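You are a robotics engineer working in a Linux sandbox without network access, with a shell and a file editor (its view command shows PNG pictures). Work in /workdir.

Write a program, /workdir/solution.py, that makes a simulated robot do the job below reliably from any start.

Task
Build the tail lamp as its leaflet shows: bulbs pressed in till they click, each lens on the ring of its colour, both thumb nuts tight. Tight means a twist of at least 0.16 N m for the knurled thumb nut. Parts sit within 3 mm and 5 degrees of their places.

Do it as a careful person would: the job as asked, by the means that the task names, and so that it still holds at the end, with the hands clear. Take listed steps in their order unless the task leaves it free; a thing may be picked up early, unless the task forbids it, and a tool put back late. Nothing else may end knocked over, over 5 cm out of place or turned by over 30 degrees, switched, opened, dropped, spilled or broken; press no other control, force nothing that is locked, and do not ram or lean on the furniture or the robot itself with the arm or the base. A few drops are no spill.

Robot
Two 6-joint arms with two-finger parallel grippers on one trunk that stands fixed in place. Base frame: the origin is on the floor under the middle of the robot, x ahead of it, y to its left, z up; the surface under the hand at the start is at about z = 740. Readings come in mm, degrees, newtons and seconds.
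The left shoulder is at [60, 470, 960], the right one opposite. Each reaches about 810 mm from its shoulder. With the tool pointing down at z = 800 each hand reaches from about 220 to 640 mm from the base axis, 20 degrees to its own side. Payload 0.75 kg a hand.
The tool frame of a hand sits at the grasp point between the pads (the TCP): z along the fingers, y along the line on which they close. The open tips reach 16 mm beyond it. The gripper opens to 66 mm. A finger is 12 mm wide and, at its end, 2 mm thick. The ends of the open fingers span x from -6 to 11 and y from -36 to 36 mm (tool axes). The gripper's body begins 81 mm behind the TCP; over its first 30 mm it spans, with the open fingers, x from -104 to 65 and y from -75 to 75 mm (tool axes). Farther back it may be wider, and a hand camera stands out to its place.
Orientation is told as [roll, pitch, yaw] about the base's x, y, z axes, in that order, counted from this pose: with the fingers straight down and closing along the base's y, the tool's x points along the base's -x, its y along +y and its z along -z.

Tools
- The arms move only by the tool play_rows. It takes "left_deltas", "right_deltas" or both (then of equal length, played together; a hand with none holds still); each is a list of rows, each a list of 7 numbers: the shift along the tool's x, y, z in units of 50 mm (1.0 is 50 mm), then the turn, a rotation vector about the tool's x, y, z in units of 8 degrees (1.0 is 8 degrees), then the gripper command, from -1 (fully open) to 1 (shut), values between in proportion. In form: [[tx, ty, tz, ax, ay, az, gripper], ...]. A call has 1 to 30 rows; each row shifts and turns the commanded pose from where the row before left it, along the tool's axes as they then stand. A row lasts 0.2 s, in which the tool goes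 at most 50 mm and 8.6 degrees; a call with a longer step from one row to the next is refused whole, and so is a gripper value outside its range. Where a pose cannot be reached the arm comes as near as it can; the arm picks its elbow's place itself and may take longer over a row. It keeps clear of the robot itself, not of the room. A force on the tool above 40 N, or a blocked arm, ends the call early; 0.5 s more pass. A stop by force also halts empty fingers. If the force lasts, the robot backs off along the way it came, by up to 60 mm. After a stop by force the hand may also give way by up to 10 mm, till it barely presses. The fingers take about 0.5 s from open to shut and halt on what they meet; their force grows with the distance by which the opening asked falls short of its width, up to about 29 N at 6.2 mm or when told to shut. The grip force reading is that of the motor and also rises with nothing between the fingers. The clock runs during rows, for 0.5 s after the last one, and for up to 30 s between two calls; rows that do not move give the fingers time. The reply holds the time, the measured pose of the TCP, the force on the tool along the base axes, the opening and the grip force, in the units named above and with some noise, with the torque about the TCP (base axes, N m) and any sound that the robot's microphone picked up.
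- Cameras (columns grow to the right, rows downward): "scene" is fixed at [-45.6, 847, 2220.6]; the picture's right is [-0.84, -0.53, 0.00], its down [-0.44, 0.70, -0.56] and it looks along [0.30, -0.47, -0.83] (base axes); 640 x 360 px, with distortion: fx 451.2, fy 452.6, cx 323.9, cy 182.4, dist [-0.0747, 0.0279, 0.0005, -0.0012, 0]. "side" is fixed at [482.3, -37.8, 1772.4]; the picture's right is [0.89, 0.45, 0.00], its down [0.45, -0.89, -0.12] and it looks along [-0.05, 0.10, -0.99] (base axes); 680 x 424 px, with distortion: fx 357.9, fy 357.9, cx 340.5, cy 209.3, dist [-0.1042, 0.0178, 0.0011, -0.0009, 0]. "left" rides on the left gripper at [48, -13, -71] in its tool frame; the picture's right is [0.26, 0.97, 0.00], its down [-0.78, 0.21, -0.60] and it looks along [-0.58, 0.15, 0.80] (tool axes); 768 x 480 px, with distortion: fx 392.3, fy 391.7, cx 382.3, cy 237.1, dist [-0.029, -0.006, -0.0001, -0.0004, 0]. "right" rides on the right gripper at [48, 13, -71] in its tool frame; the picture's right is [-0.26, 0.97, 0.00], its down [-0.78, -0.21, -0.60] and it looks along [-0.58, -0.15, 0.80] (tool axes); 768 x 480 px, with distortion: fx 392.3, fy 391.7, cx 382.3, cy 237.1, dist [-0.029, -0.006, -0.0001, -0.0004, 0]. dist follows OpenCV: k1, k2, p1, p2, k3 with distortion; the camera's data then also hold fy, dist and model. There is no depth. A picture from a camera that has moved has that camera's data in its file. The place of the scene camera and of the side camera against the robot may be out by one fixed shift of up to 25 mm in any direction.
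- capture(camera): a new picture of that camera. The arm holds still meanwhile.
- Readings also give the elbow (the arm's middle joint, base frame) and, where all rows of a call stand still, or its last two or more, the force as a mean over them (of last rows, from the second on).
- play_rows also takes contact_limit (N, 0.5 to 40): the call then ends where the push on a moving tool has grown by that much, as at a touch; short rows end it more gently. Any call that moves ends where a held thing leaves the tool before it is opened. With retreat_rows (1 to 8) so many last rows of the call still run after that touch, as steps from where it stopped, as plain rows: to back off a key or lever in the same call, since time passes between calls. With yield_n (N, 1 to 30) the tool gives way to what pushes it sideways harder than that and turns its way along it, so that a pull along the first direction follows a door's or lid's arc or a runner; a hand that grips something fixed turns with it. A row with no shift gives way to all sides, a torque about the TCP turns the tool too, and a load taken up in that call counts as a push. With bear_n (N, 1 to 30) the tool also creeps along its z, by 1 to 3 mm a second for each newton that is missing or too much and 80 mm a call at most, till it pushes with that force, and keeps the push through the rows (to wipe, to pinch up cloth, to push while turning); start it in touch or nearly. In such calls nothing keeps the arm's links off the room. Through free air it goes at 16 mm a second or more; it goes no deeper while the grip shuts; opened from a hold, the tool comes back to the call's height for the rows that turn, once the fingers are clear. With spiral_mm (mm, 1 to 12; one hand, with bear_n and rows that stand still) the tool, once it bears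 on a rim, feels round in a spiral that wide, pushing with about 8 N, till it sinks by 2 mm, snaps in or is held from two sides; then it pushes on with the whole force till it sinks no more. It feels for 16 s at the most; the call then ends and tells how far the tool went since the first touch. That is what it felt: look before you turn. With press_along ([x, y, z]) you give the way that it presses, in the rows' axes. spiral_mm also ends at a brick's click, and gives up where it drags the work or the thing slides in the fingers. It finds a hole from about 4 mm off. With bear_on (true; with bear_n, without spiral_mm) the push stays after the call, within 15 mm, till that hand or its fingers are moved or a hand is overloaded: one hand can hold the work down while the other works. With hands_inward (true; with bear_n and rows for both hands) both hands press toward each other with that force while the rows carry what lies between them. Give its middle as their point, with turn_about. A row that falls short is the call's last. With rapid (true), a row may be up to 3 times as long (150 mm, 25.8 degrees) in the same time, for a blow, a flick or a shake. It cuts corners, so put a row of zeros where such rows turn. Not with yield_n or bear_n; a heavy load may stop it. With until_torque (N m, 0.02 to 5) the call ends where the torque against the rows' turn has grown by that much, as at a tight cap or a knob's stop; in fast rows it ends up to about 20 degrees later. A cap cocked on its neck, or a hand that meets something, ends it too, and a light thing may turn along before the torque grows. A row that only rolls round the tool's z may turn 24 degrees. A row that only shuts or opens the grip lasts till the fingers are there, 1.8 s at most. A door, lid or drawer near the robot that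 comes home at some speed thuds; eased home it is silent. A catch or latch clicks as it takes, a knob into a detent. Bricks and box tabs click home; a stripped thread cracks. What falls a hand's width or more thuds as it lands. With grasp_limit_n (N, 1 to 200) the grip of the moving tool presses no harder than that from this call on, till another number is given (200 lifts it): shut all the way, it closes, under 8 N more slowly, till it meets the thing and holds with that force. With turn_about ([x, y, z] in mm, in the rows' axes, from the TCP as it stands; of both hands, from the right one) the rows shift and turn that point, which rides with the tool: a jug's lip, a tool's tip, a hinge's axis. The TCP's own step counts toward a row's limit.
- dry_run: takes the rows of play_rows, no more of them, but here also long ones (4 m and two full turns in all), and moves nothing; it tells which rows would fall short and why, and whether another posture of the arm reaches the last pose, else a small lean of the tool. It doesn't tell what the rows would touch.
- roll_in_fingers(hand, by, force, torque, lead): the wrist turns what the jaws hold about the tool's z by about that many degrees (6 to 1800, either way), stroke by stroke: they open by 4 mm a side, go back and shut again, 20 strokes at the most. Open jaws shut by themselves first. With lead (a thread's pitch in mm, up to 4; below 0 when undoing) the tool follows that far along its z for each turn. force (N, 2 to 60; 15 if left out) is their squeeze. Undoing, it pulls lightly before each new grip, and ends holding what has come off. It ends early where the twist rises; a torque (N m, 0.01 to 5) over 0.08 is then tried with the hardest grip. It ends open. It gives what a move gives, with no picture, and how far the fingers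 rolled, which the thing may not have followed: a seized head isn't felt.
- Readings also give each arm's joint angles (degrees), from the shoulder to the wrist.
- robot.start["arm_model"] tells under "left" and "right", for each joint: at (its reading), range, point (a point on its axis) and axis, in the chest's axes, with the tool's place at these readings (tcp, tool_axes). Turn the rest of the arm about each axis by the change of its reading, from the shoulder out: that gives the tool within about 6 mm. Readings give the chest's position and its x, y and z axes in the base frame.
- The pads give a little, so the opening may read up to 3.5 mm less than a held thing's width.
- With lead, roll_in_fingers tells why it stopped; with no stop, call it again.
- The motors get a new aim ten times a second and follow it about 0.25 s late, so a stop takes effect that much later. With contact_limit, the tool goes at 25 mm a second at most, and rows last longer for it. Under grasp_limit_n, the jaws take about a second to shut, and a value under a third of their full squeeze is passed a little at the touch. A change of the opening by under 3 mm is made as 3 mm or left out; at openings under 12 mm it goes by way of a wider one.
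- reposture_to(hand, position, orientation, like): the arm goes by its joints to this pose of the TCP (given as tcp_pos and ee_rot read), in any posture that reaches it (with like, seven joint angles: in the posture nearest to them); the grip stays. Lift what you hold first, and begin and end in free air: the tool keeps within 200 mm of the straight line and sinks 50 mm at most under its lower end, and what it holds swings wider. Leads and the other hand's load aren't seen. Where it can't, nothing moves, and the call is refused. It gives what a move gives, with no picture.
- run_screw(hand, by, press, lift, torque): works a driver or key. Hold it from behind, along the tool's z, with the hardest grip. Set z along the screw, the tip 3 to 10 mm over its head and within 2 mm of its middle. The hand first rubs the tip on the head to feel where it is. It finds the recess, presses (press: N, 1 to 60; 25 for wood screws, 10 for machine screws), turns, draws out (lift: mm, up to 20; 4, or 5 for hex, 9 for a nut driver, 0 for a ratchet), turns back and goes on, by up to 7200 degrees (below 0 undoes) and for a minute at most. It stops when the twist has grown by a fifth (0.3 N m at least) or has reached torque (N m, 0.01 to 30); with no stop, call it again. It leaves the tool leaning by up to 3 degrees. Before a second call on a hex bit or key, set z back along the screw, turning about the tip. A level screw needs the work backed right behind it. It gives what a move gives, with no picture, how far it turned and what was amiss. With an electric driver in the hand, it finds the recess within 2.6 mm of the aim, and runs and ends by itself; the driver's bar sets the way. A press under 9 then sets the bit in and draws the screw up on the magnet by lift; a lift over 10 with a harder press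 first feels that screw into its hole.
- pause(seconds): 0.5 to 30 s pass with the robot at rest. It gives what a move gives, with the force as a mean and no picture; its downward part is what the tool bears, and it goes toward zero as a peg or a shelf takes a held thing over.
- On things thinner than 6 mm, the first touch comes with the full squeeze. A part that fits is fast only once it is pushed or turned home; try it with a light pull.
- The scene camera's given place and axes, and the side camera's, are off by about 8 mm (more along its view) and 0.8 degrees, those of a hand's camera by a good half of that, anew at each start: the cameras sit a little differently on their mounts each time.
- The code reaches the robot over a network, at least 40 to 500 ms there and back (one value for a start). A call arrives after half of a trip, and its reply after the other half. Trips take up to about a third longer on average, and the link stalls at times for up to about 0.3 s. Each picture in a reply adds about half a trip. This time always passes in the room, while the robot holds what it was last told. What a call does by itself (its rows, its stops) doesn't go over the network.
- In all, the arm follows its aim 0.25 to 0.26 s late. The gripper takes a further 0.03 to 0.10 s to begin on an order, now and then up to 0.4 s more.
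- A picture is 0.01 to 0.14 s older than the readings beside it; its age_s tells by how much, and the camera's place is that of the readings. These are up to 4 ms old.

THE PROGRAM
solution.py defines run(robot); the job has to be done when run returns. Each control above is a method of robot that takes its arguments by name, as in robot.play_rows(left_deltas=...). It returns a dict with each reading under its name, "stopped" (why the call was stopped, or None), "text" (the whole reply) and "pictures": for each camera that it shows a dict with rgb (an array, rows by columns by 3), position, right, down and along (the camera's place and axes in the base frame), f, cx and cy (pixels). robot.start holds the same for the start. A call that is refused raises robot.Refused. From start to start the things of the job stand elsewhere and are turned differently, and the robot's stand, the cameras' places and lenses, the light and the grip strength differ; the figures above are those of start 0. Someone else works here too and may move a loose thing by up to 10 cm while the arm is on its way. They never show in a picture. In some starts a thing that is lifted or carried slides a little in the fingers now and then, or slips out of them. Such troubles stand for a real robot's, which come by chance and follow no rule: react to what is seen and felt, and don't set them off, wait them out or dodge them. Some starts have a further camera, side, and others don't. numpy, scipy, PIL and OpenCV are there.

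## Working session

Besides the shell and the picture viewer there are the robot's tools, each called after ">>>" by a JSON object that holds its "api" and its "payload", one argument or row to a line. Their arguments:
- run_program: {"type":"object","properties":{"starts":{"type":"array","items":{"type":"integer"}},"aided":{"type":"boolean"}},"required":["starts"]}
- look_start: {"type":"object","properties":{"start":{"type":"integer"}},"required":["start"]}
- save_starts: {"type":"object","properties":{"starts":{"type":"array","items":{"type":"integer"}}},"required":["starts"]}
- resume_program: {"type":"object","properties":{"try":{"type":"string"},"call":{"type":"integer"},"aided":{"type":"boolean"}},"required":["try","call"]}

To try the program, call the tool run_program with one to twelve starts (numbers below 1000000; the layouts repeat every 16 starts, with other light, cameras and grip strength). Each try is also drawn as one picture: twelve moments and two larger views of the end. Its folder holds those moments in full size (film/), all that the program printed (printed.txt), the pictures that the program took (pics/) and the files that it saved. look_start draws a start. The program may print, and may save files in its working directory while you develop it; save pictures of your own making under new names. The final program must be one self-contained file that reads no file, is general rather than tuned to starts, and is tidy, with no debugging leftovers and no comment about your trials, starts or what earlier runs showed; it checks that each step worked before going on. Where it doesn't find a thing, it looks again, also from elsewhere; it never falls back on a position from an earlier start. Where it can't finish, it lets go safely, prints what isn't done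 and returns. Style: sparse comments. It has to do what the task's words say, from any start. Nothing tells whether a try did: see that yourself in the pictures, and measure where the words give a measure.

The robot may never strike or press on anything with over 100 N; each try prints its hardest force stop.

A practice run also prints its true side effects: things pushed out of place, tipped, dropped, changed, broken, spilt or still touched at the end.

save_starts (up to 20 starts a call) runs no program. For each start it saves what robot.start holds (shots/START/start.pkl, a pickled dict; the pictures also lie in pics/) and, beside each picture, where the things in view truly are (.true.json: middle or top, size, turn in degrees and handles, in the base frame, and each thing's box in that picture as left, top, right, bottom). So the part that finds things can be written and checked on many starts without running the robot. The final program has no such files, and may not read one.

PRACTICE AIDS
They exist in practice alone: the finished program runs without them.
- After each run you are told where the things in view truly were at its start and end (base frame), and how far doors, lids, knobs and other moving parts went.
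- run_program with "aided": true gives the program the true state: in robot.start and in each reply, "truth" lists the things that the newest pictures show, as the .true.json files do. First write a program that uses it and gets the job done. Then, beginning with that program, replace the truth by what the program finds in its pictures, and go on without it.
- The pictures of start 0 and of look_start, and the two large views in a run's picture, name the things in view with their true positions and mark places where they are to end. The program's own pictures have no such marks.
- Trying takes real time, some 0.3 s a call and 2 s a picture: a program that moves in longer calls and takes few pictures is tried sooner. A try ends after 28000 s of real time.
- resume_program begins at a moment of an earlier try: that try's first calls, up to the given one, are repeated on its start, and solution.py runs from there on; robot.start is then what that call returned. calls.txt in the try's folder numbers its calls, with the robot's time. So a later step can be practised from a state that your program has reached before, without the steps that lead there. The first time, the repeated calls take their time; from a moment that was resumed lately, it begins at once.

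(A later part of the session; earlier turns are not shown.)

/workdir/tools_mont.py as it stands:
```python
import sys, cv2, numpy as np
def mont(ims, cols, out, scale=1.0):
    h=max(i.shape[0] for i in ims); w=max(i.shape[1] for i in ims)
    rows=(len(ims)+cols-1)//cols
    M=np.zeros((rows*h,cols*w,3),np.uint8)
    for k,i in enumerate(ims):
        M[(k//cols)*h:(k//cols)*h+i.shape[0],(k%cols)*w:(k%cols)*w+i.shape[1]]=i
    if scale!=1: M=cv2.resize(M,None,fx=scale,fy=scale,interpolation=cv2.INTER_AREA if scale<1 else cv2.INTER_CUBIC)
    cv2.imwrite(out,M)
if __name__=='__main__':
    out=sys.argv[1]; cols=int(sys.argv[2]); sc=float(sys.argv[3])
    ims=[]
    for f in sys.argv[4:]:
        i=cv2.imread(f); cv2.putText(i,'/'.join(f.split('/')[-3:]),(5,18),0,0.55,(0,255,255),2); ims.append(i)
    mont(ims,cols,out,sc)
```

```bash
cd /workdir && cat dev/src/80_*.py; cat dev/ed.py dev/o.sh dev/lib.py
```

```text
NUT_START, NUT_REACH, FULL_ROLL, TIGHT = 33, 568, 163, 0.16
TRIES = 5


class Job(Worker):
    """The steps of the leaflet."""

    def survey(self):
        self.park(self.right)
        for arm in self.arms:
            arm.bias = np.zeros_like(arm.bias)
            self.calibrate(arm, arm is self.right)
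            if arm is self.left:
                self.find_bezel(arm)
            for _ in self.sweep(arm, self.side_of(arm)):
                pass
            self.park(arm)

    def choose(self, kind, plan, colour=None):
        """A part of that kind with a plan for it; one that lies badly is first moved on the bench."""
        if not self.known(kind, colour):
            self.search(kind, colour)
        parts = self.known(kind, colour)
        if not parts:
            raise Trouble(f"no {kind} was found")
        plans = [(*plan(part), part) for part in parts]
        print("   plans", [(round(float(p[0]), 1), round(float(p[-1].score), 2)) for p in plans])  #D
        quality, *chosen = best((p[0] - 20 * max(0.7 - p[-1].score, 0), *p[1:]) for p in plans)
        if quality < 0:
            relay, *move = best((*self.plan_relay(part, plan), part) for part in parts)
            print("   relay", relay, [getattr(m, "side", None) or m[:3, 3] for m in move[:-1] if m is not None])  #D
            if relay > max(quality + 1, -3):
                arm, grasp, target, part = move
                self.take(arm, part, grasp, WIDTHS[kind])
                self.put_down(arm, target)
                quality, *chosen = *plan(part), part
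        if quality < -3:
            raise Trouble(f"no {kind} can be reached")
        return chosen

    def offset(self, view, shape, seat, spread):
        """How far a fitted part lies from its seat, or None if the view does not show it there."""
        T = self.housing @ seat
        others = [other.posts(self.housing @ place) for other, place in self.lamp.members if place[2, 3] + 2 * other.middle[2] > 60]
        share, found = refit(view, shape, T, T, spread, (2, 1.2, 0.8), 0.6, np.vstack([NO_POSTS, *others]))
        print("   seated", round(share, 2), untwist(inverse(T) @ found))  #D
        return untwist(inverse(T) @ found) if share > 0.5 else None

    def check_seated(self, arm, part, seat):
        """Adds a part that was let go to the lamp, if it shows on its seat; else it counts as loose again."""
        self.lamp.members.append((part.shape, seat))
        views = itertools.islice(self.viewpoints(arm, apply(self.housing, seat[:3, 3]), 220, 100, (40, 0)), 2)
        for tool in itertools.chain([None], views):
            view = arm.look() if tool is None else self.look_from(arm, tool)
            self.locate_lamp(view)
            offset = self.offset(view, part.shape, seat, [2, 2, 2, 1, 1, 0.01])
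            if offset is not None and length(offset[:3]) < 3 and length(offset[3:]) < (2 if part.kind == "bezel" else 5):
                return
        self.lamp.members.pop()
        if offset is not None and part.kind != "bulb":
            part.pose = self.housing @ shifted(seat, seat[:3, :3] @ offset[:3])
            self.parts.append(part)
        raise Trouble(f"the {part} is not on its seat")

    def fit_round(self, kind, y, colour=None):
        place = np.array([0, y, SEATS[kind]], float)
        arm, grasp, target, part = self.choose(
            kind, lambda part: self.plan_move(part, apply(self.housing, place), self.arms), colour)
        print("  ", arm.side, "lean", round(angle(grasp[:3, 2], -Z)), "yaw", round(heading(-target[:3, 0])))  #D
        self.take(arm, part, grasp, WIDTHS[kind])
        seat = self.insert(arm, target, place)
        self.let_go(arm)
        self.check_seated(arm, part, seat)

    def fit_reflector(self, y):
        self.fit_round("reflector", y)

    def fit_lens(self, y):
        self.fit_round("lens", y, self.ring_colours()[y])

    def fit_bulb(self, y):
        place = np.array([0, y, SEATS["bulb"]], float)
        giver, grasp, target, bulb = self.choose("bulb", lambda bulb: self.plan_bulb(bulb, self.housing @ pose(place)))
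        arm = self.other(giver)
        self.take(giver, bulb, grasp, WEDGE_WIDTH)
        self.pass_over(giver, inverse(target) @ self.housing @ pose(place))
        for _ in range(3):
            seat = self.insert(arm, target, place)
            if self.click_in(arm):
                self.let_go(arm)
                self.lamp.members.append((bulb.shape, seat))
                return
            arm.move(shifted(arm.tool, 45 * Z), speed=10)
        raise Trouble("the bulb did not click")

    def fit_bezel(self):
        if not self.known("bezel"):
            self.park(self.right)
            self.find_bezel(self.left)
        bezel = self.known("bezel")[0]
        yaw = heading((inverse(self.housing) @ bezel.pose)[:3, 0])
        seat = flat_pose(SEATS["bezel"] * Z, 180 * round(yaw / 180))
        quality, arm, grasp, target = self.plan_bezel(bezel, self.housing @ seat)
        print("   plan", quality, arm.side, angle(grasp[:3, 2], -Z))  #D
        target = inverse(self.housing) @ target
        self.take(arm, bezel, grasp, WIDTHS["bezel"])
        self.bare &= gap(table_grid(self.frame, CELL), bezel.posts[:3]) > 0
        level = arm.held
        self.hoist_bezel(arm, target)
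        with self.joined(self.other(arm), arm, level):
            self.lower_bezel()
        self.check_seated(self.other(arm), bezel, seat)
        self.home = self.housing

    def stud(self, y):
        return apply(self.housing, [0, y, 0])

    def straddle(self, arm):
        """Sets the open fingers on both sides of the bezel's tab."""
        arm.opening = 46
        self.travel(arm, self.drawn_in(arm, backed(self.tab_grasp(arm), 90)))
        if not self.locate_lamp(arm.look()):
            raise Trouble("the housing was not seen")
        arm.move(backed(self.tab_grasp(arm), 30))
        self.reach(arm, self.tab_grasp(arm), "bezel")

    def slide_lamp(self, goal):
        for arm in self.arms:
            self.straddle(arm)
        for arm in self.arms:
            self.squeeze(arm, WIDTHS["bezel"], "bezel")
        self.move_both([goal @ inverse(self.housing) @ arm.tool for arm in self.arms], 4)
        self.housing = goal
        self.let_go(*self.arms)
        self.locate_lamp(self.left.look())

    def bring_in_reach(self, y):
        """Draws the lamp a little nearer if an upright hand cannot reach that stud; returns the arm for it."""
        arm = self.left if y > 0 else self.right
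        toward = (arm.shoulder - self.stud(y)) * [1, 1, 0]
        if length(toward) > NUT_REACH + 8:
            x, along, _ = unit(toward) @ self.housing[:3, :3]
            shift = np.array([2.5 * x, along, 0]) * (length(toward) - NUT_REACH) / (2.5 * x * x + along * along)
            self.slide_lamp(self.housing @ flat_pose(shift * [0.5, 1, 0], -np.degrees(shift[0] / (2 * y))))
        return arm

    def follow(self, y, point):
        """Notes that the stud at y has come to that point; the lamp swings about its other end."""
        along = unit((point - self.stud(-y)) * [1, 1, 0]) * np.sign(y)
        self.housing = flat_pose([*(point - y * along)[:2], TABLE], heading(along) - 90)

    def stroke(self, arm, y, start, end, step, torque):
        """Takes the nut anew and turns it; returns the twist that it met, which is the torque if that stopped it."""
        arm.roll_to(start)
        shape, seat = self.lamp.members[-1]
        T = self.housing @ seat
        share, found = refit(arm.look(), shape, T, T, [3, 3, 0.5, 0.1, 0.1, 0.01], (2, 1.2, 0.8, 0.5), 0.78)
        print("   nut", round(share, 2), (found - T)[:3, 3])  #D
        if share < 0.6:
            raise Trouble("the nut was not seen on its stud")
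        self.follow(y, found[:3, 3])
        self.reach(arm, nut_grasp(found[:3, 3], heading(-arm.tool[:3, 0])), "nut")
        arm.relax()
        held = apply(inverse(arm.tool), found[:3, 3]) * [1, 0, 1]
        self.squeeze(arm, WIDTHS["nut"], "nut")
        felt = torque if arm.roll_to(end, step, until_torque=torque) else min(arm.torque[2], 0.99 * torque)
        print("   stroke", round(felt, 3), torque, round(arm.roll), arm.width, arm.torque[2], round(apply(arm.tool, 16 * Z)[2] - TABLE, 1), held, seat[2, 3].round(1))  #D
        self.follow(y, apply(arm.tool, held))
        self.lamp.members[-1] = shape, pose([0, y, max(seat[2, 3] - (arm.roll - start) / 360, SEATS["nut"])])
        arm.set_opening(34)
        arm.relax()
        return felt

    def has_caught(self, arm, y):
        """Tries the held nut with a light pull: the lamp comes along if the nut is on its stud."""
        here = arm.tool
        arm.move(shifted(here, Z - 7 * self.housing[:3, 0]), speed=3, learn=False)
        before, view = self.housing, self.look_at_load(arm)
        self.follow(y, arm.carried[:3, 3])
        if not self.locate_lamp(view) and not self.locate_lamp(view, before):
            raise Trouble("the housing was not seen")
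        miss = length((arm.carried[:3, 3] - self.stud(y))[:2])
        print("   caught", miss)  #D
        if miss < 3.5:
            arm.move(here, speed=3, learn=False)
            self.follow(y, arm.carried[:3, 3])
        return miss < 3.5

    def start_nut(self, y):
        arm, place = self.bring_in_reach(y), np.array([0, y, NUT_START], float)
        _, grasp, target, nut = self.choose("nut", lambda nut: self.plan_move(nut, apply(self.housing, place), [arm], [0]))
        self.take(arm, nut, grasp, WIDTHS["nut"])
        for _ in range(4):
            seat = self.insert(arm, target, place)
            arm.roll_to(FULL_ROLL, 15, until_torque=0.15)
            if self.has_caught(arm, y):
                arm.load = None
                arm.set_opening(34)
                self.lamp.members.append((nut.shape, shifted(seat, -0.5 * Z)))
                return
            arm.move(shifted(arm.tool, 55 * Z), speed=8)
        raise Trouble("the nut does not take to its stud")

    def tighten_nut(self, y):
        arm = self.left if y > 0 else self.right
        helper = self.other(arm)
        if length(arm.tool[:3, 3] - self.stud(y)) > 80:
            arm.opening, base = 34, apply(self.housing, self.lamp.members[-1][1][:3, 3])
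            self.travel(arm, self.drawn_in(arm, backed(nut_grasp(base, self.facing(arm, base)), 70)))
            arm.move(backed(nut_grasp(base, self.facing(arm, base)), 20))
        self.straddle(helper)
        helper.set_opening(33)
        loose, firm = 2, 0
        for _ in range(28):
            if loose >= 2:
                loose = 2 * (self.stroke(arm, y, -FULL_ROLL, FULL_ROLL, 20, 0.12) < 0.12)
            else:
                felt = self.stroke(arm, y, 0, 24, 3, 0.3)
                loose, firm = (loose + 1) * (felt < 0.1), firm + (felt >= TIGHT)
            if firm >= 4 and felt > TIGHT + 0.03 or firm >= 7:
                break
        else:
            raise Trouble("the nut is not tight")
        self.let_go(arm, helper)
        self.park(helper)
        view = arm.look()
        self.locate_lamp(view)
        offset = self.offset(view, SHAPES["nut"], pose([0, y, SEATS["nut"]]), [0.3, 0.3, 3, 0.1, 0.1, 0.01])
        if offset is None or offset[2] > 2.5:
            raise Trouble("the nut is not down")

    def put_back(self):
        """Slides the lamp back if the work on the nuts has shifted it."""
        shift = untwist(inverse(self.home) @ self.housing)
        print("   shift", shift, untwist(inverse(self.frame) @ self.housing))  #D
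        if length(shift[:3]) > 20 or length(shift[3:]) > 10:
            self.slide_lamp(self.home)

    def free_hands(self):
        """Backs both hands off and sets down what they hold."""
        for arm in sorted(self.arms, key=lambda arm: arm.load is not None):
            arm.play(arm.still())
            if arm.load and arm.width > 2:
                arm.move(shifted(arm.tool, max(TABLE + 84 - arm.carried[2, 3], 0) * Z), speed=12)
                self.set_aside(arm)
            elif self.air(arm, arm.tool) < 15 or not arm.opening:
                self.lost_at = arm.tool[:3, 3] * [1, 1, 0] + TABLE * Z if arm.load else self.lost_at
                self.let_go(arm)
            self.park(arm)

    def attempt(self, step, *arguments):
        for tries in range(TRIES):
            try:
                if tries:
                    self.free_hands()
                    if step != self.survey:
                        self.find_lamp(self.nearest(self.housing[:3, 3]))
                return step(*arguments)
            except (Trouble, self.robot.Refused) as trouble:
                print("!! trouble:", trouble)  #D
                reason = trouble
        raise Trouble(reason)

    def steps(self):
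        yield "finding the parts", self.survey
        for name, step in (("reflector", self.fit_reflector), ("bulb", self.fit_bulb), ("lens", self.fit_lens)):
            for y, side in zip(SOCKETS[::-1], ("left", "middle", "right")):
                yield f"{side} {name}", step, y
        yield "bezel", self.fit_bezel
        for y, side in ((STUD, "left"), (-STUD, "right")):
            yield f"starting the {side} nut", self.start_nut, y
            yield f"tightening the {side} nut", self.tighten_nut, y
        yield "putting the lamp back", self.put_back


def run(robot):
    job = Job(robot)
    steps = list(job.steps())
    try:
        while steps:
            job.attempt(*steps[0][1:])
            steps.pop(0)
    except Trouble as trouble:
        print(f"Stopped: {trouble}. Not done: {', '.join(step[0] for step in steps)}.")
    for _ in range(3):
        with contextlib.suppress(Trouble, robot.Refused):
            return job.free_hands()
def sub(p,*pairs):
    import glob
    p=glob.glob('/workdir/dev/src/'+p+'*')[0] if p[0].isdigit() else '/workdir/'+p; s=open(p).read()
    for a,b in zip(pairs[::2],pairs[1::2]):
        if isinstance(a,tuple): i=s.index(a[0]); j=s.index(a[1],i) if a[1] else len(s); s=s[:i]+b+s[j:]; continue
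        assert a in s,a
        s=s.replace(a,b)
    open(p,'w').write(s)
#!/bin/bash
# usage: o.sh run from-step to-step  (compact log)
awk -v a="$2" -v b="${3:-$2}" '/^## /{s=$2} s>=a+0 && s<=b+0' /workdir/runs/$1/out.txt | grep -v "^== \|^   width\|^  view" | sed -E 's/ +/ /g; s/\[ /[/g; s/ \]/]/g; s/refit \[[^]]*\] //g' | cut -c1-${W:-110}
import glob,pickle,sys,types,time
sys.path.insert(0,'/workdir'); sys.path.insert(0,'/workdir/dev')
for f in sorted(glob.glob('/workdir/dev/src/*.py')): exec(compile(open(f).read(),f,'exec'))
from tools_mont import mont
np.set_printoptions(precision=2,suppress=True,linewidth=200)
def fake_arm(start,side): return Arm(types.SimpleNamespace(start=pickle.load(open(f'/workdir/shots/{start}/start.pkl','rb'))),side)
def old_view(arm,e):
    arm.reading=camera_pose(e['pic'])@inverse(arm.mount); arm.width=e['r'][arm.side+'_width']; v=View(e['pic'],arm); v.raw=e['pic']['rgb']; return v
def canvas(v,s=1,box=None):
    im=v.raw[:,:,::-1] if hasattr(v,'raw') else v.rgb[:,:,::-1].astype(np.uint8)
    box=box or (0,0,*v.size); x0,y0,x1,y1=box
    M=np.array([[s,0,(0.5-x0)*s-.5],[0,s,(0.5-y0)*s-.5]]); return cv2.warpAffine(im,M,(int((x1-x0)*s),int((y1-y0)*s)),flags=cv2.INTER_CUBIC),M
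def dots(c,uv,col=(0,255,0),r=6):
    im,M=c
    for u in np.reshape(uv,(-1,2))@M[:,:2].T+M[:,2]:
        if np.abs(u).max()<3000: cv2.circle(im,tuple(np.round(u*8).astype(int)),r,col,-1,cv2.LINE_AA,3)
    return c
def label(c,t): cv2.putText(c[0],str(t),(4,16),0,0.5,(0,255,255),1,cv2.LINE_AA); return c
def around(v,P,half):
    u=v.project(P).round().astype(int); return (u[0]-half,u[1]-half,u[0]+half,u[1]+half)
import json,os
class Run:
    def __init__(self,name):
        self.dir=glob.glob(f'/workdir/runs/{name}*')[0] if not name.startswith('/') else name; self.name=os.path.basename(self.dir)
        self.start=int(self.name.split('start')[1]); D=pickle.load(open(self.dir+'/log.pkl','rb')); self.__dict__.update(D)
        self.files=[f for f in sorted(glob.glob(self.dir+'/pics/*.json'),key=lambda f:int(os.path.basename(f).split('_')[0])) if not os.path.basename(f).startswith('000') and 'true' not in f and ('left' in f or 'right' in f)]
        self.files=self.files[len(self.files)-len(self.views):]
    def find(self,*tags): return [i for i,e in enumerate(self.views) if all(t in e['tag'] for t in tags)]
    def view(self,i,final=False):
        e=self.views[i]; p=json.load(open(self.files[i])); p['rgb']=cv2.imread(self.files[i][:-4]+'png')[:,:,::-1].copy()
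        a=fake_arm(0,e['side']); a.mount=e['mount']; a.bias=self.bias[e['side']] if final else e['bias']; a.reading=camera_pose(p)@inverse(a.mount); a.width=e['width']
        v=View(p,a); v.raw=p['rgb']; v.e=e; v.index=i; return v
    def to_true(self):
        h=[t for t in self.truth if 'housing' in t['name']][0]
        return flat_pose([*h['centre'][:2],740],h['yaw']+90)@flat_pose([5,0,0])@inverse(self.housing)
_starts={}
def fake_arm(start,side):
    if start not in _starts: _starts[start]=pickle.load(open(f'/workdir/shots/{start}/start.pkl','rb'))
    return Arm(types.SimpleNamespace(start=_starts[start]),side)
def state_of(r,i):
    return pickle.loads(r.views[i]['state'])
def bench_at(r,i):
    g={}; src=open('/workdir/dev/log.py').read(); src=src[src.index('def restore'):src.index('def checkpoint')]; exec(src,globals())
    fake_arm(0,'left'); b=[c for c in globals().values() if isinstance(c,type) and issubclass(c,Bench)][-1](types.SimpleNamespace(start=_starts[0])); restore(b,state_of(r,i)); return b
def fit_pic(v,shape,T,s=2,half=None,col=(0,255,0),c=None):
    c=c or canvas(v,s,around(v,apply(T,getattr(shape,'middle',0*Z)),half) if half else None); P,n=shape.edges(v,T); uv=v.project(apply(T,P)); return dots(c,uv[v.sees(uv)],col,7)
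```

```bash
cd /workdir && cat dev/src/60_*.py dev/src/40_*.py; cat dev/full.py dev/log.py dev/build.py
```

```text
CELL = 6.0
BODY = np.array([[x, y, z, r] for x, y, z, r in
                 [(0, -62, -96, 18), (0, -30, -96, 20), (0, 0, -96, 22), (0, 30, -96, 20), (0, 62, -96, 18),
                  (48, 0, -88, 28), (-45, 0, -100, 22), (-88, -22, -97, 18), (-88, 22, -97, 18),
                  (0, 0, -140, 42), (0, 0, -200, 45)]], float)


def hand_spheres(arm, tool, opening):
    """Spheres (x, y, z, radius) that cover the fingers, the hand and the forearm."""
    corners = finger_points(opening, FINGER)
    middles = (corners[:, 0::4] + corners[:, 2::4]) / 2, (corners[:, 1::4] + corners[:, 3::4]) / 2
    fingers = np.hstack([corners, *middles, (corners[:, 4:16] + corners[:, :12]) / 2]).reshape(-1, 3)
    elbow, wrist, _ = arm.links(arm.joints(tool))
    forearm = [[*(wrist + s * (elbow - wrist)), 42] for s in (0.25, 0.5, 0.75, 1)]
    return np.vstack([np.c_[apply(tool, fingers), np.zeros(len(fingers))],
                      np.c_[apply(tool, BODY[:, :3]), BODY[:, 3]], forearm])


class Bench:
    """What is known of the bench, and safe ways over it."""

    def __init__(self, robot):
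        self.robot = robot
        self.left, self.right = self.arms = Arm(robot, "left"), Arm(robot, "right")
        self.frame = self.home = self.housing = flat_pose([450, 0, TABLE])
        self.lamp = Assembly()
        self.parts, self.recess_from, self.lost_at = [], np.inf, self.frame[:3, 3]
        self.paint = {y: [] for y in SOCKETS}
        self.bare = np.zeros(table_grid(self.frame, CELL).shape[:2], bool)

    def other(self, arm):
        return self.right if arm is self.left else self.left

    def leaflets(self, P):
        """Distance from the leaflet stands; the one behind the bezel leans away."""
        x, y, z = apply(inverse(self.frame), P).T
        recess = np.where((y > self.recess_from) & (z < 150), np.minimum(0.6 * z, 55), 0)
        return outside(150 + 0.15 * z + recess - x, z - 270)

    def apart(self, arm, spheres):
        other = self.other(arm)
        others = hand_spheres(other, other.tool, other.opening)
        return (length(spheres[:, None, :3] - others[:, :3]) - others[:, 3]).min(1)

    def air(self, arm, tool, floor=TABLE + 68):
        """Room between the hand with its load and everything on the bench, the leaflets and the other arm."""
        spheres = hand_spheres(arm, tool, arm.opening)
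        if arm.load:
            corners = apply(tool @ arm.held, arm.load.shape.corners)
            spheres = np.vstack([spheres, np.c_[corners, 0 * corners[:, 0]]])
        P, r = spheres[:, :3], spheres[:, 3]
        return np.min(np.minimum.reduce([P[:, 2] - floor, self.leaflets(P), self.apart(arm, spheres)]) - r)

    def posts(self, without=None):
        return np.vstack([self.lamp.posts(self.housing)] + [part.posts for part in self.parts if part is not without])

    def obstacles(self, near, without=None):
        """Posts for all that stands near a point, known or not."""
        unknown = cv2.morphologyEx(np.uint8(~self.bare), cv2.MORPH_OPEN, np.ones((2, 2), np.uint8)) > 0
        cells = table_grid(self.frame, CELL)[unknown]
        posts = np.vstack([self.posts(without), np.c_[cells + 16 * Z, np.full(len(cells), CELL / 2)]])
        return posts[length(posts[:, :2] - near[:2]) - posts[:, 3] < np.where(posts[:, 2] > TABLE + 17, 190, 75)]

    def room(self, arm, tool, opening, posts):
        """Room round a hand that is down among the things."""
        spheres = hand_spheres(arm, tool, opening)
        P, r = spheres[:, :3], spheres[:, 3]
        low = P[:, 2] - r < TABLE + 90
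        things = outside(length(P[low, None, :2] - posts[:, :2]) - posts[:, 3], P[low, 2:] - posts[:, 2]) - r[low, None]
        return min(things.min(initial=50), np.min(self.leaflets(P) - r), np.min((P[:, 2] - TABLE - r)[r > 0]) - 10)

    def travel(self, arm, goal):
        """Moves between two poses above the parts, by a detour if the direct way lacks room."""
        start = arm.tool
        wanted = min(self.air(arm, start) - 3, self.air(arm, goal) - 3, 25)
        back = unit(arm.shoulder - (start[:3, 3] + goal[:3, 3]) / 2) * [1, 1, 0]
        middle = arm.corrected(arm.forward((arm.motors(start) + arm.motors(goal)) / 2))
        routes = [[goal]] + [[shifted(middle, up * Z + near * back), goal]
                             for up, near in ((30, 30), (60, 70), (110, 120))] + [[self.rest(arm), goal]]

        def room(route):
            return min(self.air(arm, arm.corrected(arm.forward(q))) for a, b in zip([start, *route], route)
                       for q in arm.way(a, b, 40, by_joints=True))
        route = next((r for r in routes if room(r) >= wanted), None) or max(routes, key=room)
        arm.move(*route, speed=40, by_joints=True)

    def move_both(self, goals, speed):
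        """Moves the left and the right hand in step."""
        count = min(int(max(length((goal - arm.tool)[:3, 3]) for arm, goal in zip(self.arms, goals)) / speed) + 1, 25)
        left, right = (arm.course([between(arm.tool, goal, (i + 1) / count) for i in range(count)], 1000)[0]
                       for arm, goal in zip(self.arms, goals))
        reply = self.robot.play_rows(left_deltas=left + self.left.still(len(right) - len(left)),
                                     right_deltas=right + self.right.still(len(left) - len(right)))
        for arm in self.arms:
            arm.read(reply)
            if arm.stopped:
                arm.resync()
        if reply.get("stopped"):
            raise Trouble(f"the arms were stopped: {reply['stopped']}")

    def drawn_in(self, arm, tool):
        """The pose, moved toward the robot as far as the leaflets and the arm's reach require."""
        way = unit(unit((arm.shoulder - tool[:3, 3]) * [1, 1, 0]) - self.frame[:3, 0])
        for distance in range(0, 71, 10):
            nearer = shifted(tool, distance * way)
            spheres = hand_spheres(arm, nearer, arm.opening)
            if np.min(self.leaflets(spheres[:, :3]) - spheres[:, 3]) > 8 and arm.motors(nearer)[2] > 30:
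                break
        return nearer

    def rest(self, arm):
        return pose([290, -390 * arm.mirror, TABLE + 270], hand_axes(20 * arm.mirror))

    def park(self, arm):
        if length(arm.tool[:3, 3] - self.rest(arm)[:3, 3]) > 30:
            self.travel(arm, self.rest(arm))

    def facing(self, arm, point):
        return heading(point - arm.shoulder)

    def ring_views(self, arm):
        """Poses from which the arm's camera sees most of the rings."""
        target = apply(self.housing, Z * PLATE)
        view = arm.look()
        for yaw, lean, roll, distance, row in itertools.product((-50, -20, 10, 40, 70), (-12, 10, 30), (-22, 0, 22),
                                                                (210, 310), (80, 210)):
            axes = hand_axes(self.facing(arm, target) - yaw * arm.mirror, lean) @ rot(X * roll)
            tool = arm.viewpoint(target, distance, axes, (382, row))
            if arm.ease(tool) > 11 and self.air(arm, tool) > 35:
                rings = apply(view.tool @ inverse(tool) @ self.housing, RINGS[:, 0])
                if view.sees(view.project(rings)).mean() > 0.65:
                    yield tool

    def telling_views(self, arm, count):
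        """The ring views that together tell most about the arm's errors, in a short tour."""
        def information(tool):
            reading = arm.forward(arm.motors(tool))

            def seen(bias):
                return untwist(inverse(self.housing) @ tool @ arm.camera()
                               @ inverse(arm.corrected(reading, bias) @ arm.camera(bias)) @ self.housing)
            J = jacobian(seen, arm.bias, seen(arm.bias)) / np.array([0.3, 0.3, 0.4, 0.1, 0.3, 0.1])[:, None]
            return J.T @ J
        options = [(tool, information(tool)) for tool in self.ring_views(arm)]
        known, chosen = np.diag(1 / BIAS_SPREAD ** 2), []
        while options and len(chosen) < count:
            tool, gain = options.pop(int(np.argmax([np.linalg.slogdet(known + gain)[1] for _, gain in options])))
            known = known + gain
            chosen.append(tool)
        q = arm.joints(arm.reading)
        while chosen:
            tool = chosen.pop(int(np.argmin([length(arm.motors(t) - q) for t in chosen])))
            q = arm.motors(tool)
            yield tool

    def find_housing(self, arm, known):
        """Looks from one place after another until the rings show; returns the view and the fit."""
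        for dx, dy, yaw in ((0, 0, 25), (-50, 0, 0), (0, 110, 25), (0, -110, 25), (70, 0, 40), (-90, 0, 50), (0, 0, -15)):
            target = apply(self.housing, [dx, dy, PLATE])
            options = [arm.viewpoint(target, 370, hand_axes(yaw * arm.mirror, lean), (382, 100)) for lean in range(0, 50, 5)]
            tool = next((t for t in options if arm.ease(t) > 10 and self.air(arm, t) > 35), None)
            if tool is None:
                continue
            self.travel(arm, tool)
            view = arm.look()
            guess = search_rings(view, self.housing, (70, 70) if known else (140, 220), range(-24, 25, 3))
            found, information, count = fit_rings(view, guess, [30, 30, 30, 8, 8, 8])
            if count > 210 and angle(found[:3, 2], Z) < 12:
                return view, found, information
        raise Trouble("the housing was not found")

    def calibrate(self, arm, known):
        """Learns the arm's reading errors from views of the housing; the first arm also fixes the housing's place."""
        view, found, information = self.find_housing(arm, known)
        if not known:
            level = turned(found, -rotvec(found[:3, :3]) * [1, 1, 0], view.tool[:3, 3] - HAND * view.tool[:3, 2])
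            self.frame = self.housing = flat_pose([*level[:2, 3], TABLE], heading(level[:3, 0]))
        sightings = [sighting(view, found, information)]
        calibrate(arm, self.housing, sightings)
        for tool in self.telling_views(arm, 12):
            self.travel(arm, tool)
            view = arm.look()
            guess = search_rings(view, self.housing, (30, 30), (-4, 0, 4)) if len(sightings) < 5 else self.housing
            found, information, count = fit_rings(view, guess, [20, 20, 20, 6, 6, 6])
            if count > 190:
                sightings.append(sighting(view, found, information))
                misfit = calibrate(arm, self.housing, sightings)
                for y, colours in self.paint.items():
                    uv = view.project(apply(found, circle([0, y, PLATE], np.mean(RING))[:, 0]))
                    colours.extend(sample(view.rgb, uv[None])[0, view.sees(uv)])
        if len(sightings) < 7 or np.median(misfit) > 3:
            raise Trouble(f"the {arm.side} arm could not be calibrated")

    def ring_colours(self):
        """The colour of the ring at each socket: white has the most blue, red the least green."""
        rgb = {y: np.median(colours, 0) for y, colours in self.paint.items()}
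        white = max(rgb, key=lambda y: rgb[y][2] / rgb[y][0])
        red = min(rgb, key=lambda y: rgb[y][1] / rgb[y][0])
        return {y: "white" if y == white else "red" if y == red else "orange" for y in rgb}

    def viewpoints(self, arm, target, distance, row=110, yaws=(0, 25, -25, 50, -50)):
        """Poses that show the target, the steepest view first."""
        for lean, yaw in itertools.product(range(-15, 50, 10), yaws):
            tool = arm.viewpoint(target, distance, hand_axes(self.facing(arm, target) - yaw * arm.mirror, lean), (382, row))
            if arm.ease(tool) > 7 and self.air(arm, tool) > 15:
                yield tool

    def look_from(self, arm, tool):
        self.travel(arm, tool)
        return arm.look()

    def clear_around(self, posts):
        self.bare |= gap(table_grid(self.frame, CELL), posts + np.outer(0.7 * (posts[:, 2] - TABLE), [0, 0, 0, 1])) < 8

    def covered(self, view, spots, shift=np.eye(4)):
        """The spots at which a part would show well, also if the camera had moved by shift."""
        around = apply(inverse(shift), spots[:, None] + lathe((20, 0), (20, 30))[::8])
        eye = apply(shift, view.eye)
        return view.sees(view.project(around)).all(1) & (length(spots - eye) < 1.6 * (eye[2] - TABLE))

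    def note(self, view):
        """Brings the list of loose parts and the map of bare bench up to date from a view."""
        hue, grid = hues(view, self.frame), table_grid(self.frame, CELL)
        uv = view.project(grid)
        self.bare |= view.sees(uv) & (sample(foreign(hue), uv) < 0.5)
        bezels = [part for part in self.parts if part.kind == "bezel"]
        taken = np.vstack([self.lamp.posts(self.housing)] + [part.posts for part in bezels])
        known = [judge(view, hue, part.kind, part.pose) if self.covered(view, part.spot[None])[0] else part
                 for part in self.parts if part.kind != "bezel"]
        parts = distinct([part for part in known if part.score > 0.4] + find_parts(view, hue, self.frame, taken))
        self.parts = bezels + distinct(parts + find_parts(view, hue, self.frame, taken, parts))
        self.clear_around(self.posts())

    def sweep(self, arm, spots, height=270):
        """Looks from one place after another until the spots were all in view; yields after each look."""
        view = arm.look()
        targets = spots[np.random.default_rng().permutation(len(spots))[:40]]
        options = [tool for target in targets for yaw in (-10, 35)
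                   for tool in itertools.islice(self.viewpoints(arm, target, height, 100, [yaw]), 1)]
        shows = np.array([self.covered(view, spots, tool @ inverse(view.tool)) for tool in options])
        while options and shows.sum(1).max() > 2:
            ways = np.array([length(tool[:3, 3] - arm.tool[:3, 3]) for tool in options])
            choice = np.argmax(shows.sum(1) / (ways + 500))
            shows &= ~shows[choice]
            self.note(self.look_from(arm, options[choice]))
            yield

    def side_of(self, arm, margin=0):
        spots = table_grid(self.frame, 22).reshape(-1, 3)
        x, y, _ = apply(inverse(self.frame), spots).T
        own = length(spots - arm.shoulder) < length(spots - self.other(arm).shoulder) + 30
        inside = (x > -200 - margin) & (x < 135 + margin / 3) & (y > -420 - margin) & (y < 380 + margin)
        return spots[own & inside & (gap(spots, self.posts()) > 15)]

    def nearest(self, point):
        return min(self.arms, key=lambda arm: length(point - arm.shoulder))

    def known(self, kind, colour=None):
        return [part for part in self.parts if part.kind == kind and part.colour == colour]

    def search(self, kind, colour=None):
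        """Looks for a missing part: first where one was last, then over the whole bench."""
        first, count = self.nearest(self.lost_at), len(self.known(kind, colour))
        for reach, height in ((130, 250), (1000, 230), (1000, 310)):
            for arm in (first, self.other(first)):
                spots = self.side_of(arm, 45)
                spots = spots[length(spots - self.lost_at) < reach]
                if len(spots) > 3:
                    self.park(self.other(arm))
                    if any(len(self.known(kind, colour)) > count for _ in self.sweep(arm, spots, height)):
                        return

    def find_bezel(self, arm):
        for x, y in ((100, 0), (100, 90), (100, -90), (-100, 0), (40, 0), (100, 180), (100, -180)):
            for tool in itertools.islice(self.viewpoints(arm, apply(self.frame, [x, y, 0]), 320, 110, (40, 20)), 1):
                bezel = find_bezel(self.look_from(arm, tool), self.frame)
                if bezel.score > 0.75:
                    self.parts = [part for part in self.parts if part.kind != "bezel"] + [bezel]
                    self.recess_from = apply(inverse(self.frame), bezel.spot)[1] - 215
                    return bezel
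        raise Trouble("the bezel was not found")


TABLE, PLATE, PITCH, STUD, RING = 740.0, 16.2, 72.0, 136.0, (26.4, 33.0)
SOCKETS = (-PITCH, 0.0, PITCH)
RINGS = np.vstack([circle([0, y, PLATE], r, 64, r == RING[0]) for y in SOCKETS for r in RING])


def fit_rings(view, housing, spread, reaches=(8, 5, 3, 2, 2)):
    """Fits the housing's pose to its painted rings; returns the pose, its information and the edge count."""
    red, x = np.ascontiguousarray(view.rgb[..., 0]), np.zeros(6)
    for reach in reaches:
        uv, normals = view.outline(*moved_edges(housing @ twist(x), RINGS))
        found, ok = find_edges(red, uv, normals, reach, 14)
        ok &= view.sees(uv)

        def misfit(x):
            return np.sum((view.project(apply(housing @ twist(x), RINGS[ok, 0])) - found[ok]) * normals[ok], 1)
        x, information = solve(misfit, x, spread, max(reach / 4, 0.4))
    return housing @ twist(x), information, int(np.sum(np.abs(misfit(x)) < 0.7))


def search_rings(view, housing, span, yaws):
    """Coarse search for the row of rings around an expected pose."""
    step = 2.0
    gx, gy = np.meshgrid(np.arange(-span[0] - 50, span[0] + 50, step), np.arange(-span[1] - 130, span[1] + 130, step))
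    uv = view.project(apply(housing, np.stack([gx, gy, 0 * gx + PLATE], -1)))
    red = np.log(sample(np.ascontiguousarray(view.rgb[..., 0]), uv) + 10)
    ridges = np.clip(cv2.GaussianBlur(red, (0, 0), 1.0) - cv2.GaussianBlur(red, (0, 0), 3.0), -0.3, 0.4)
    ridges = (ridges * view.sees(uv)).astype(np.float32)
    tx, ty = np.meshgrid(np.arange(-70, 71, step), np.arange(-134, 135, step))
    best = (-np.inf,)
    for scale, yaw in itertools.product((0.86, 0.93, 1.0, 1.08, 1.16), yaws):
        centres = [scale * y * rot(Z * yaw)[:2, 1] for y in SOCKETS]
        bands = sum(np.exp(-0.5 * ((np.hypot(tx - cx, ty - cy) - scale * np.mean(RING)) / 3) ** 2) for cx, cy in centres)
        bands -= cv2.GaussianBlur(bands, (0, 0), 3.0)
        match = cv2.filter2D(ridges, -1, (bands / np.linalg.norm(bands)).astype(np.float32), borderType=cv2.BORDER_CONSTANT)
        match *= (np.abs(gx) < span[0]) & (np.abs(gy) < span[1])
        k = np.unravel_index(match.argmax(), match.shape)
        best = max(best, (match[k], gx[k], gy[k], yaw, scale))
    _, x, y, yaw, scale = best
    found = housing @ flat_pose([x, y, 0], yaw)
    return shifted(found, (apply(found, Z * PLATE) - view.eye) * (1 / scale - 1))


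BIAS_SPREAD = np.array([1.0, 1.0, 1.0, 1.5, 4.0, 4.0, 4.0, 4.0, 4.0, 0.4, 0.4, 0.4, 40.0, 40.0, 8.0, 0.4, 0.4, 5.0])


def calibrate(arm, housing, sightings):
    """Joint offsets, camera mount and stand that explain how the housing looked from each pose."""
    def misfit(bias):
        camera = arm.camera(bias)
        return np.concatenate([whiten @ untwist(inverse(arm.corrected(reading, bias) @ camera @ seen) @ housing)
                               for reading, seen, whiten in sightings])
    arm.bias = solve(misfit, arm.bias, BIAS_SPREAD, soft=None if len(sightings) < 5 else 3.0)[0]
    return np.sqrt(np.mean(misfit(arm.bias).reshape(-1, 6) ** 2, 1))


def sighting(view, found, information):
    noise = 0.25 * np.linalg.inv(information) + np.diag([0.2, 0.2, 0.2, 0.04, 0.04, 0.04]) ** 2
    return view.reading, inverse(view.pose) @ found, np.linalg.cholesky(np.linalg.inv(noise)).T



def job(robot):
    b = resumed(robot, Job) if "RESUME" in globals() else Job(robot)
    STATE["bench"] = b
    steps = list(b.steps())
    for i in range(getattr(b, "done", 0) if "FROM" not in globals() else FROM, min(len(steps), globals().get("UPTO", 99))):
        b.done = i; checkpoint(str(i)); print("##", i, steps[i][0])
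        try:
            b.attempt(*steps[i][1:])
        except Trouble as t:
            print("GAVE UP", steps[i][0], t); return
        if i == 0:
            print([(str(p), round(float(p.score), 2)) for p in b.parts], b.ring_colours()); STATE["verbose"] = True
    b.free_hands(); b.done = i + 1; checkpoint("end"); print("ALL DONE, troubles:", open("out.txt").read().count("!! trouble"))
def run(robot): logged(robot, job)
import pickle as _pk, time as _tm, traceback as _tb, sys as _sys
np.set_printoptions(precision=2, suppress=True, linewidth=220)
LOG = []; CHECK = []
STATE = {"clock": 0, "calls": 0, "bench": None, "truth": None}
class Proxy:
    def __init__(self, robot):
        self._r = robot; self.start = robot.start; self.Refused = robot.Refused
    def __getattr__(self, name):
        f = getattr(self._r, name)
        def call(**kw):
            r = f(**kw)
            STATE["calls"] += 1; STATE["clock"] = r.get("clock", STATE["clock"]); STATE["last"] = r
            if r.get("stopped"): print(f"   [{STATE['calls']}] {name} stopped: {r['stopped']}") if "torque grew" not in r["stopped"] else 0
            extra = [l for l in r.get("text", "").split("\n") if any(w in l.lower() for w in ("sound", "click", "thud", "heard", "crack"))]
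            if extra: print(f"   [{STATE['calls']}] heard: {extra}")
            return r
        return call
def _name(shape): return next(k for k, v in SHAPES.items() if v is shape)
def snapshot(b):
    part = lambda p: p and (p.kind, p.pose, p.score, p.colour)
    return dict(calls=STATE["calls"], frame=b.frame, housing=b.housing, bare=np.packbits(b.bare), parts=[part(p) for p in b.parts],
                members=[(_name(s), T) for s, T in b.lamp.members], extra={k: ({y: [np.median(c, 0)] if c else [] for y, c in v.items()} if k == "paint" else v) for k, v in b.__dict__.items() if k in ("paint", "done", "recess_from", "lost_at", "home")},
                arms={a.side: dict(bias=a.bias.copy(), trim=a.trim, mount=a.mount, shoulder=a.shoulder, opening=a.opening, aim=a.aim, held=a.held, load=part(a.load), reading=a.reading, width=a.width) for a in b.arms})
def restore(b, S):
    b.frame, b.housing = S["frame"], S["housing"]; b.home = b.housing; b.bare = np.unpackbits(S["bare"])[:b.bare.size].reshape(b.bare.shape) > 0
    b.parts = [Part(*p) for p in S["parts"]]; b.lamp.members = [(SHAPES[k], T) for k, T in S["members"]]; b.__dict__.update(S["extra"])
    for a in b.arms:
        a.__dict__.update(S["arms"][a.side]); a.load = a.load and Part(*a.load)
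def checkpoint(name):
    S = snapshot(STATE["bench"]); CHECK.append((name, _pk.dumps(S))); print("== checkpoint", name, "call", STATE["calls"], "view", len(LOG), "clock", STATE["clock"])
_look = Arm.look
def look(self):
    v = _look(self); r = STATE["last"]; b = STATE["bench"]
    f = _sys._getframe(1); tag = []
    while f and len(tag) < 5:
        if f.f_code.co_name != "look_from": tag.append(f.f_code.co_name)
        f = f.f_back
    v.index = len(LOG)
    LOG.append(dict(call=STATE["calls"], side=self.side, tag=tag, bias=self.bias.copy(), width=self.width, truth=r.get("truth"),
                    housing=b.housing.copy(), state=_pk.dumps(snapshot(b)), note=STATE.get("note"), mount=self.mount))
    if STATE.get("verbose"): print(f"  view {v.index} c{STATE['calls']} {self.side[0]} {' '.join(tag[:2])}")
    return v
Arm.look = look
def logged(robot, job):
    t = _tm.time(); real = _sys.stdout; _sys.stdout = open('out.txt', 'w', buffering=1)
    try:
        job(Proxy(robot))
    except Exception:
        _tb.print_exc(file=_sys.stdout)
    b = STATE["bench"]
    _pk.dump(dict(views=LOG, checks=CHECK, joints=JOINTS, bias={a.side: a.bias for a in b.arms} if b else None, housing=b.frame if b else None,
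                  truth=robot.start.get("truth")), open("log.pkl", "wb"))
    _sys.stdout.close(); _sys.stdout = real; print("".join(open("out.txt").readlines()[-2:])[-300:], end="")
    print("calls", STATE["calls"], "pictures", len(LOG), "clock", STATE["clock"], "real", round(_tm.time() - t), "cpu", round(_tm.process_time()))
JOINTS = []
_play = Arm.play
def play(self, rows, **o):
    q0 = self.joints(self.reading); _play(self, rows, **o); f = _sys._getframe(1)
    JOINTS.append((STATE["calls"], self.side, f.f_code.co_name, f.f_back.f_code.co_name, len(rows), self.joints(self.aim), self.joints(self.reading), self.force, self.torque, self.width, q0, self.trim, self.load and self.load.kind))
Arm.play = play
def resumed(robot, cls):
    import base64, zlib
    st = dict(robot.start)
    S = min((_pk.loads(zlib.decompress(base64.b64decode(r))) for r in RESUME), key=lambda S: min(length(S["arms"][s]["reading"][:3, 3] - st.get(s + "_tcp_pos", st.get("pictures", {}).get(s, {}).get("position", [0, 0, 0]) - (S["arms"][s]["reading"][:3, :3] @ S["arms"][s]["mount"][:3, 3]))) for s in ("left", "right")) if "left_tcp_pos" not in st else sum(length(S["arms"][s]["reading"][:3, 3] - st[s + "_tcp_pos"]) for s in ("left", "right")))
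    print("resumed at", S["calls"])
    pic = dict(position=[0, 0, 0], right=[1, 0, 0], down=[0, 1, 0], along=[0, 0, 1])
    st.update({"arm_model": {s: {"point": [0, [0, 0, 0]]} for s in ("left", "right")}, "chest position": [0, 0, 0], "pictures": {"left": pic, "right": pic}})
    for s in ("left", "right"):
        for k, v in (("_ee_rot", [0, 0, 0]), ("_tcp_pos", [400, 0, 900]), ("_force", [0, 0, 0]), ("_ft_torque", [0, 0, 0]), ("_width", 66)): st.setdefault(s + k, v)
    robot.start = st; b = STATE["bench"] = cls(robot); restore(b, S); STATE["calls"] = S["calls"]; STATE["verbose"] = True
    return b
import sys,glob,re
src=''.join(open(f).read() for f in sorted(glob.glob('/workdir/dev/src/*.py')))
if len(sys.argv)==1: src=''.join(l for l in src.splitlines(True) if not l.rstrip().endswith('#D'))
for f in sys.argv[1:]: src+='\n'+open(f).read()
open('/workdir/solution.py','w').write(src.rstrip()+'\n')
```

```bash
cd /workdir && for r in runs/029_*; do echo -n "$(basename $r): "; awk '/^## /{s=$2} /   entry/{c[s]++} END{for(i=1;i<=14;i++) printf "%d:%d ", i, c[i]; print ""}' $r/out.txt; done; W=100 dev/o.sh 029_start60 4 5 | grep -v "plans\|spot\|meeting" | head -70
```

```text
029_start48: 1:2 2:1 3:1 4:1 5:1 6:1 7:1 8:2 9:2 10:0 11:1 12:0 13:1 14:0 
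029_start49: 1:1 2:1 3:1 4:1 5:1 6:6 7:1 8:1 9:1 10:0 11:1 12:0 13:1 14:0 
029_start50: 1:1 2:1 3:1 4:1 5:4 6:7 7:0 8:0 9:0 10:0 11:0 12:0 13:0 14:0 
029_start52: 1:1 2:1 3:1 4:1 5:4 6:1 7:1 8:1 9:2 10:0 11:1 12:0 13:1 14:0 
029_start53: 1:1 2:1 3:1 4:1 5:1 6:2 7:1 8:1 9:1 10:0 11:1 12:0 13:1 14:0 
029_start56: 1:4 2:1 3:1 4:1 5:1 6:1 7:1 8:1 9:1 10:0 11:1 12:0 13:1 14:0 
029_start57: 1:1 2:1 3:1 4:1 5:1 6:1 7:1 8:1 9:1 10:0 11:1 12:0 13:1 14:0 
029_start59: 1:1 2:2 3:1 4:1 5:2 6:0 7:0 8:0 9:0 10:0 11:0 12:0 13:0 14:0 
029_start60: 1:1 2:1 3:1 4:1 5:1 6:7 7:0 8:0 9:0 10:0 11:0 12:0 13:0 14:0 
029_start61: 1:1 2:1 3:1 4:1 5:2 6:3 7:1 8:1 9:4 10:0 11:1 12:0 13:1 14:0 
029_start62: 1:1 2:2 3:2 4:1 5:1 6:1 7:1 8:1 9:1 10:0 11:1 12:0 13:1 14:0 
029_start63: 1:1 2:5 3:1 4:1 5:1 6:1 7:1 8:1 9:1 10:0 11:1 12:0 13:1 14:0 
## 4 left bulb
!! trouble: the bulb is not where it was
 lamp 0.87 [0.69 -0.29 0.13 0.01 -0.01 0.16]
 grasp error [-0.07 0.86 -0.14 -0.41 0.02 0.47] [0.4 0.2 -0.8]
 seen 0.84 [-0.06 0.55 0.22 -0.73 -0.01 0.01]
 seen 0.85 [-0.48 -0.13 0.42 -0.5 -0.2 -0.01]
 in hand 0.98 [-0.17 0.09 0.22 0.21 -1. -0.02]
 lamp 0.87 [-0.68 0.26 -0.07 0.02 -0.03 0.03]
 in hand 0.96 [-0.14 0.08 0.26 0.09 -0.34 -0.03]
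 lamp 0.83 [0.08 0.05 -0.3 0.04 -0.02 -0.05]
 entry [-0.07 -0.22 -1.34 0.17 0.07 -0.15] [-2.9 -4.3 0.7]
 down [0.6 0.12 12.02 -0.09 -0.16 0.31] [2. 1.3 1.8]
 down [0.66 0.32 9.29 0.01 -0.16 0.36] [0.2 0.9 2.]
 down [0.29 0.58 6.1 -0.07 -0.05 0.34] [1.2 1.1 0.7]
 down [0.46 0.8 2.07 0.13 -0.07 0.04] [-0.4 -0.2 1.9]
 down [1.77 1.58 1.89 0.2 -0.47 0.19] [0.1 1.3 11.2]
 press 6 [-0.06 -0.16 0.02 -0.01 -0.2 0.12] [2.6 3.29 10.69]
 press 9 [-0.16 -0.35 -0.19 -0.01 -0.19 0.12] [2.14 2.79 13.91]
 [226] heard: ['heard: snap']
 press 12 [-0.69 -0.69 -1.25 -0.18 -0. -0.16] [0.12 0.21 15.6]
## 5 middle bulb
 grasp error [-0.3 0.47 0.62 -0.18 0.18 0.4] [0. 0.4 0.]
 seen 0.84 [-0.59 0.29 0.64 -3.59 0.22 0.51]
 seen 0.84 [-0.16 0.18 0.54 -0.14 -0.04 0.01]
 in hand 0.97 [0.24 -0.04 0.1 0.07 -0.57 0.05]
 lamp 0.84 [0.73 0.73 -0.2 0.02 -0.02 -0.28]
 in hand 0.95 [-0.22 0.12 0.35 0.12 -0.41 -0.03]
 lamp 0.81 [-0.09 -0.15 -0.01 0.01 -0.03 -0.]
 entry [-0.25 0.23 1. 0.2 -0.05 -0.16] [-1.1 -1.5 1.1]
 down [0.2 0.96 8.43 0.09 0.05 0.28] [0. 0. 3.8]
 down [-0.06 0.75 4.11 0.1 0.06 0.32] [-0.1 1.5 1.6]
 down [0.11 0.99 2.32 0.1 -0.04 0.33] [-0.4 -0.6 3.9]
 press 6 [-0.54 -0.64 -0.26 -0.18 0.09 -0.27] [-0.05 -0.21 8.57]
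 press 9 [-0.58 -0.72 -0.37 -0.28 0.13 0.2] [-0.28 -0.28 13.92]
 press 12 [-0.59 -0.64 -0.49 -0.19 0.12 0.13] [-0.86 -1.07 16.03]
 press 15 [-0.27 -0.75 -0.87 -0.18 0.1 -0.17] [2.59 2.14 18.15]
 [267] heard: ['heard: snap']
 press 18 [-0.57 -0.56 -1.6 -0.08 0.2 -0.13] [3.17 2.48 20.17]
```

```bash
cd /workdir && f(){ W=80 dev/o.sh $1 $2 $2 | grep "entry\|down\|trouble" | awk '/entry/{printf "\n"} {gsub(/[\[\]]/,""); printf "%s(%s %s %s|%s) ", substr($1,1,1), $2,$3,$4,$NF}'; echo; }; for a in "029_start49 6" "029_start52 5" "029_start56 1" "029_start63 2" "029_start61 9" "029_start61 6" "029_start50 5"; do echo "== $a"; f $a; done
```

```text
== 029_start49 6
d(0.71 -0.01 1.55|0.9) d(0.51 -0.28 0.25|3.) !(trouble: the fingers|bulb) !(trouble: the fingers|bulb) 
e(-0.43 0.2 -0.37|-0.3) d(0.39 1.05 9.26|2.) d(0.85 0.95 8.57|5.3) 
e(0.21 -0.2 0.25|-0.1) d(0.45 1.48 11.46|0.7) 
e(-0.37 -0.05 -0.34|-0.3) d(0.47 0.95 10.84|3.6) d(1.48 1.57 10.85|5.) 
e(0.4 -0.11 0.67|-0.4) d(0.24 1.06 8.92|2.2) d(0.83 1.85 8.43|5.2) 
e(-0.07 0.22 -0.34|-0.1) d(1.44 -0.1 9.15|1.5) d(2.26 0.45 8.96|3.8) 
e(-0.47 -0.17 -0.99|0.1) d(-0.4 1.12 9.96|2.) d(-1.17 -0.6 4.84|1.6) d(0.29 1.34 2.05|3.) d(1.34 1.91 1.97|6.2) 
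== 029_start52 5

e(0.27 0.23 -1.06|-0.2) d(0.84 1.75 13.57|-0.6) 
e(-0.01 -0.2 -1.09|-0.1) d(1. 1.85 10.4|2.5) d(1.22 0.98 9.6|4.2) 
e(-0.24 -0.4 0.65|-0.5) d(0.55 0.14 9.86|2.1) d(0.81 0.96 8.56|4.9) 
e(0.09 0.16 -1.48|0.3) d(-1.13 0.11 9.28|1.8) d(-1.07 0.66 4.68|0.8) d(-0.97 0.69 2.18|3.2) d(0.31 1.92 1.9|8.7) 
== 029_start56 1

e(-0.5 -0.29 -0.44|-3.2) d(1.65 -0.99 13.27|0.) d(1.21 -0.79 11.4|1.3) d(1.12 -0.36 10.05|1.1) 
e(-0.13 -0.21 -0.55|-1.5) d(0.99 -2.19 15.34|0.9) 
e(0.3 0.17 -0.92|-1.4) d(1.67 0.29 12.91|0.7) d(1.16 -0.98 10.52|-0.2) d(1.19 -1.43 10.39|2.7) 
e(-0.14 0.33 1.25|-0.6) d(0.32 0.15 8.74|1.6) d(-0.08 0.92 4.72|1.2) d(1.71 -1.18 4.43|2.2) 
== 029_start63 2

e(0.33 0.31 -0.54|-1.) d(-0.52 0.42 11.74|1.4) d(1.28 -1.4 10.61|0.6) 
e(0.1 -0.41 0.86|-0.9) d(1.89 -3.11 13.84|3.6) 
e(1.08 -0.39 1.51|-2.4) d(1.33 -2.21 13.57|2.9) 
e(0.02 -0.51 -0.44|-0.4) d(1.22 -2.41 13.93|4.9) 
e(-0.17 0.3 0.47|-0.5) d(-0.09 0.08 7.35|1.3) d(0.34 -0.83 2.45|1.7) d(0.43 -1.28 1.75|6.6) 
== 029_start61 9

e(-0.21 -0.54 -1.01|-0.4) d(0.94 2.03 21.75|3.2) d(1.52 2.59 20.42|4.4) 
e(-0.25 -0.4 -0.45|-0.5) d(-0.24 1.5 20.82|2.5) d(0.28 2.02 20.8|4.1) 
e(0.37 -0.38 -0.31|0.1) d(1.73 1.71 22.06|4.9) 
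e(0.43 -0.41 -0.62|-1.) d(1.01 -0.28 20.37|1.3) d(0.31 0.31 17.55|1.2) d(0.35 0.26 14.59|1.4) d(-0.52 -0.71 9.28|0.8) d(0.79 1.05 6.25|1.2) d(0.99 -0.01 3.22|0.6) d(1.3 0.95 1.54|1.2) 
== 029_start61 6

e(0.04 0.16 -1.55|-0.7) d(0.2 1.42 10.3|2.5) d(0.29 1.31 9.2|3.7) 
e(0.09 -0.24 0.11|0.3) d(1.13 3.2 10.88|1.5) d(1.59 3.35 10.76|10.4) 
e(0.28 0.12 -0.11|-0.7) d(0.41 0.18 8.91|3.9) d(-0.24 -0.78 3.15|0.5) d(1.14 0.89 2.09|3.1) 
== 029_start50 5

e(0.47 0.25 -0.08|-0.3) d(0.72 1.68 10.34|1.8) d(0.62 1.12 9.25|5.1) 
e(0.15 -0.23 -0.4|-0.2) d(1.88 2.33 14.36|-0.1) 
e(-0.1 0.24 -1.08|-0.1) d(-0.73 0.29 11.6|1.) d(0.13 0.12 9.8|1.4) 
e(1.22 -0.45 1.47|0.3) d(-1.19 0.85 8.93|1.6) d(-0.48 1.11 6.73|0.2) d(-0.86 1.14 4.35|1.) d(-0.08 1.15 2.13|3.6) d(0.01 1.24 2.02|6.8) 
```

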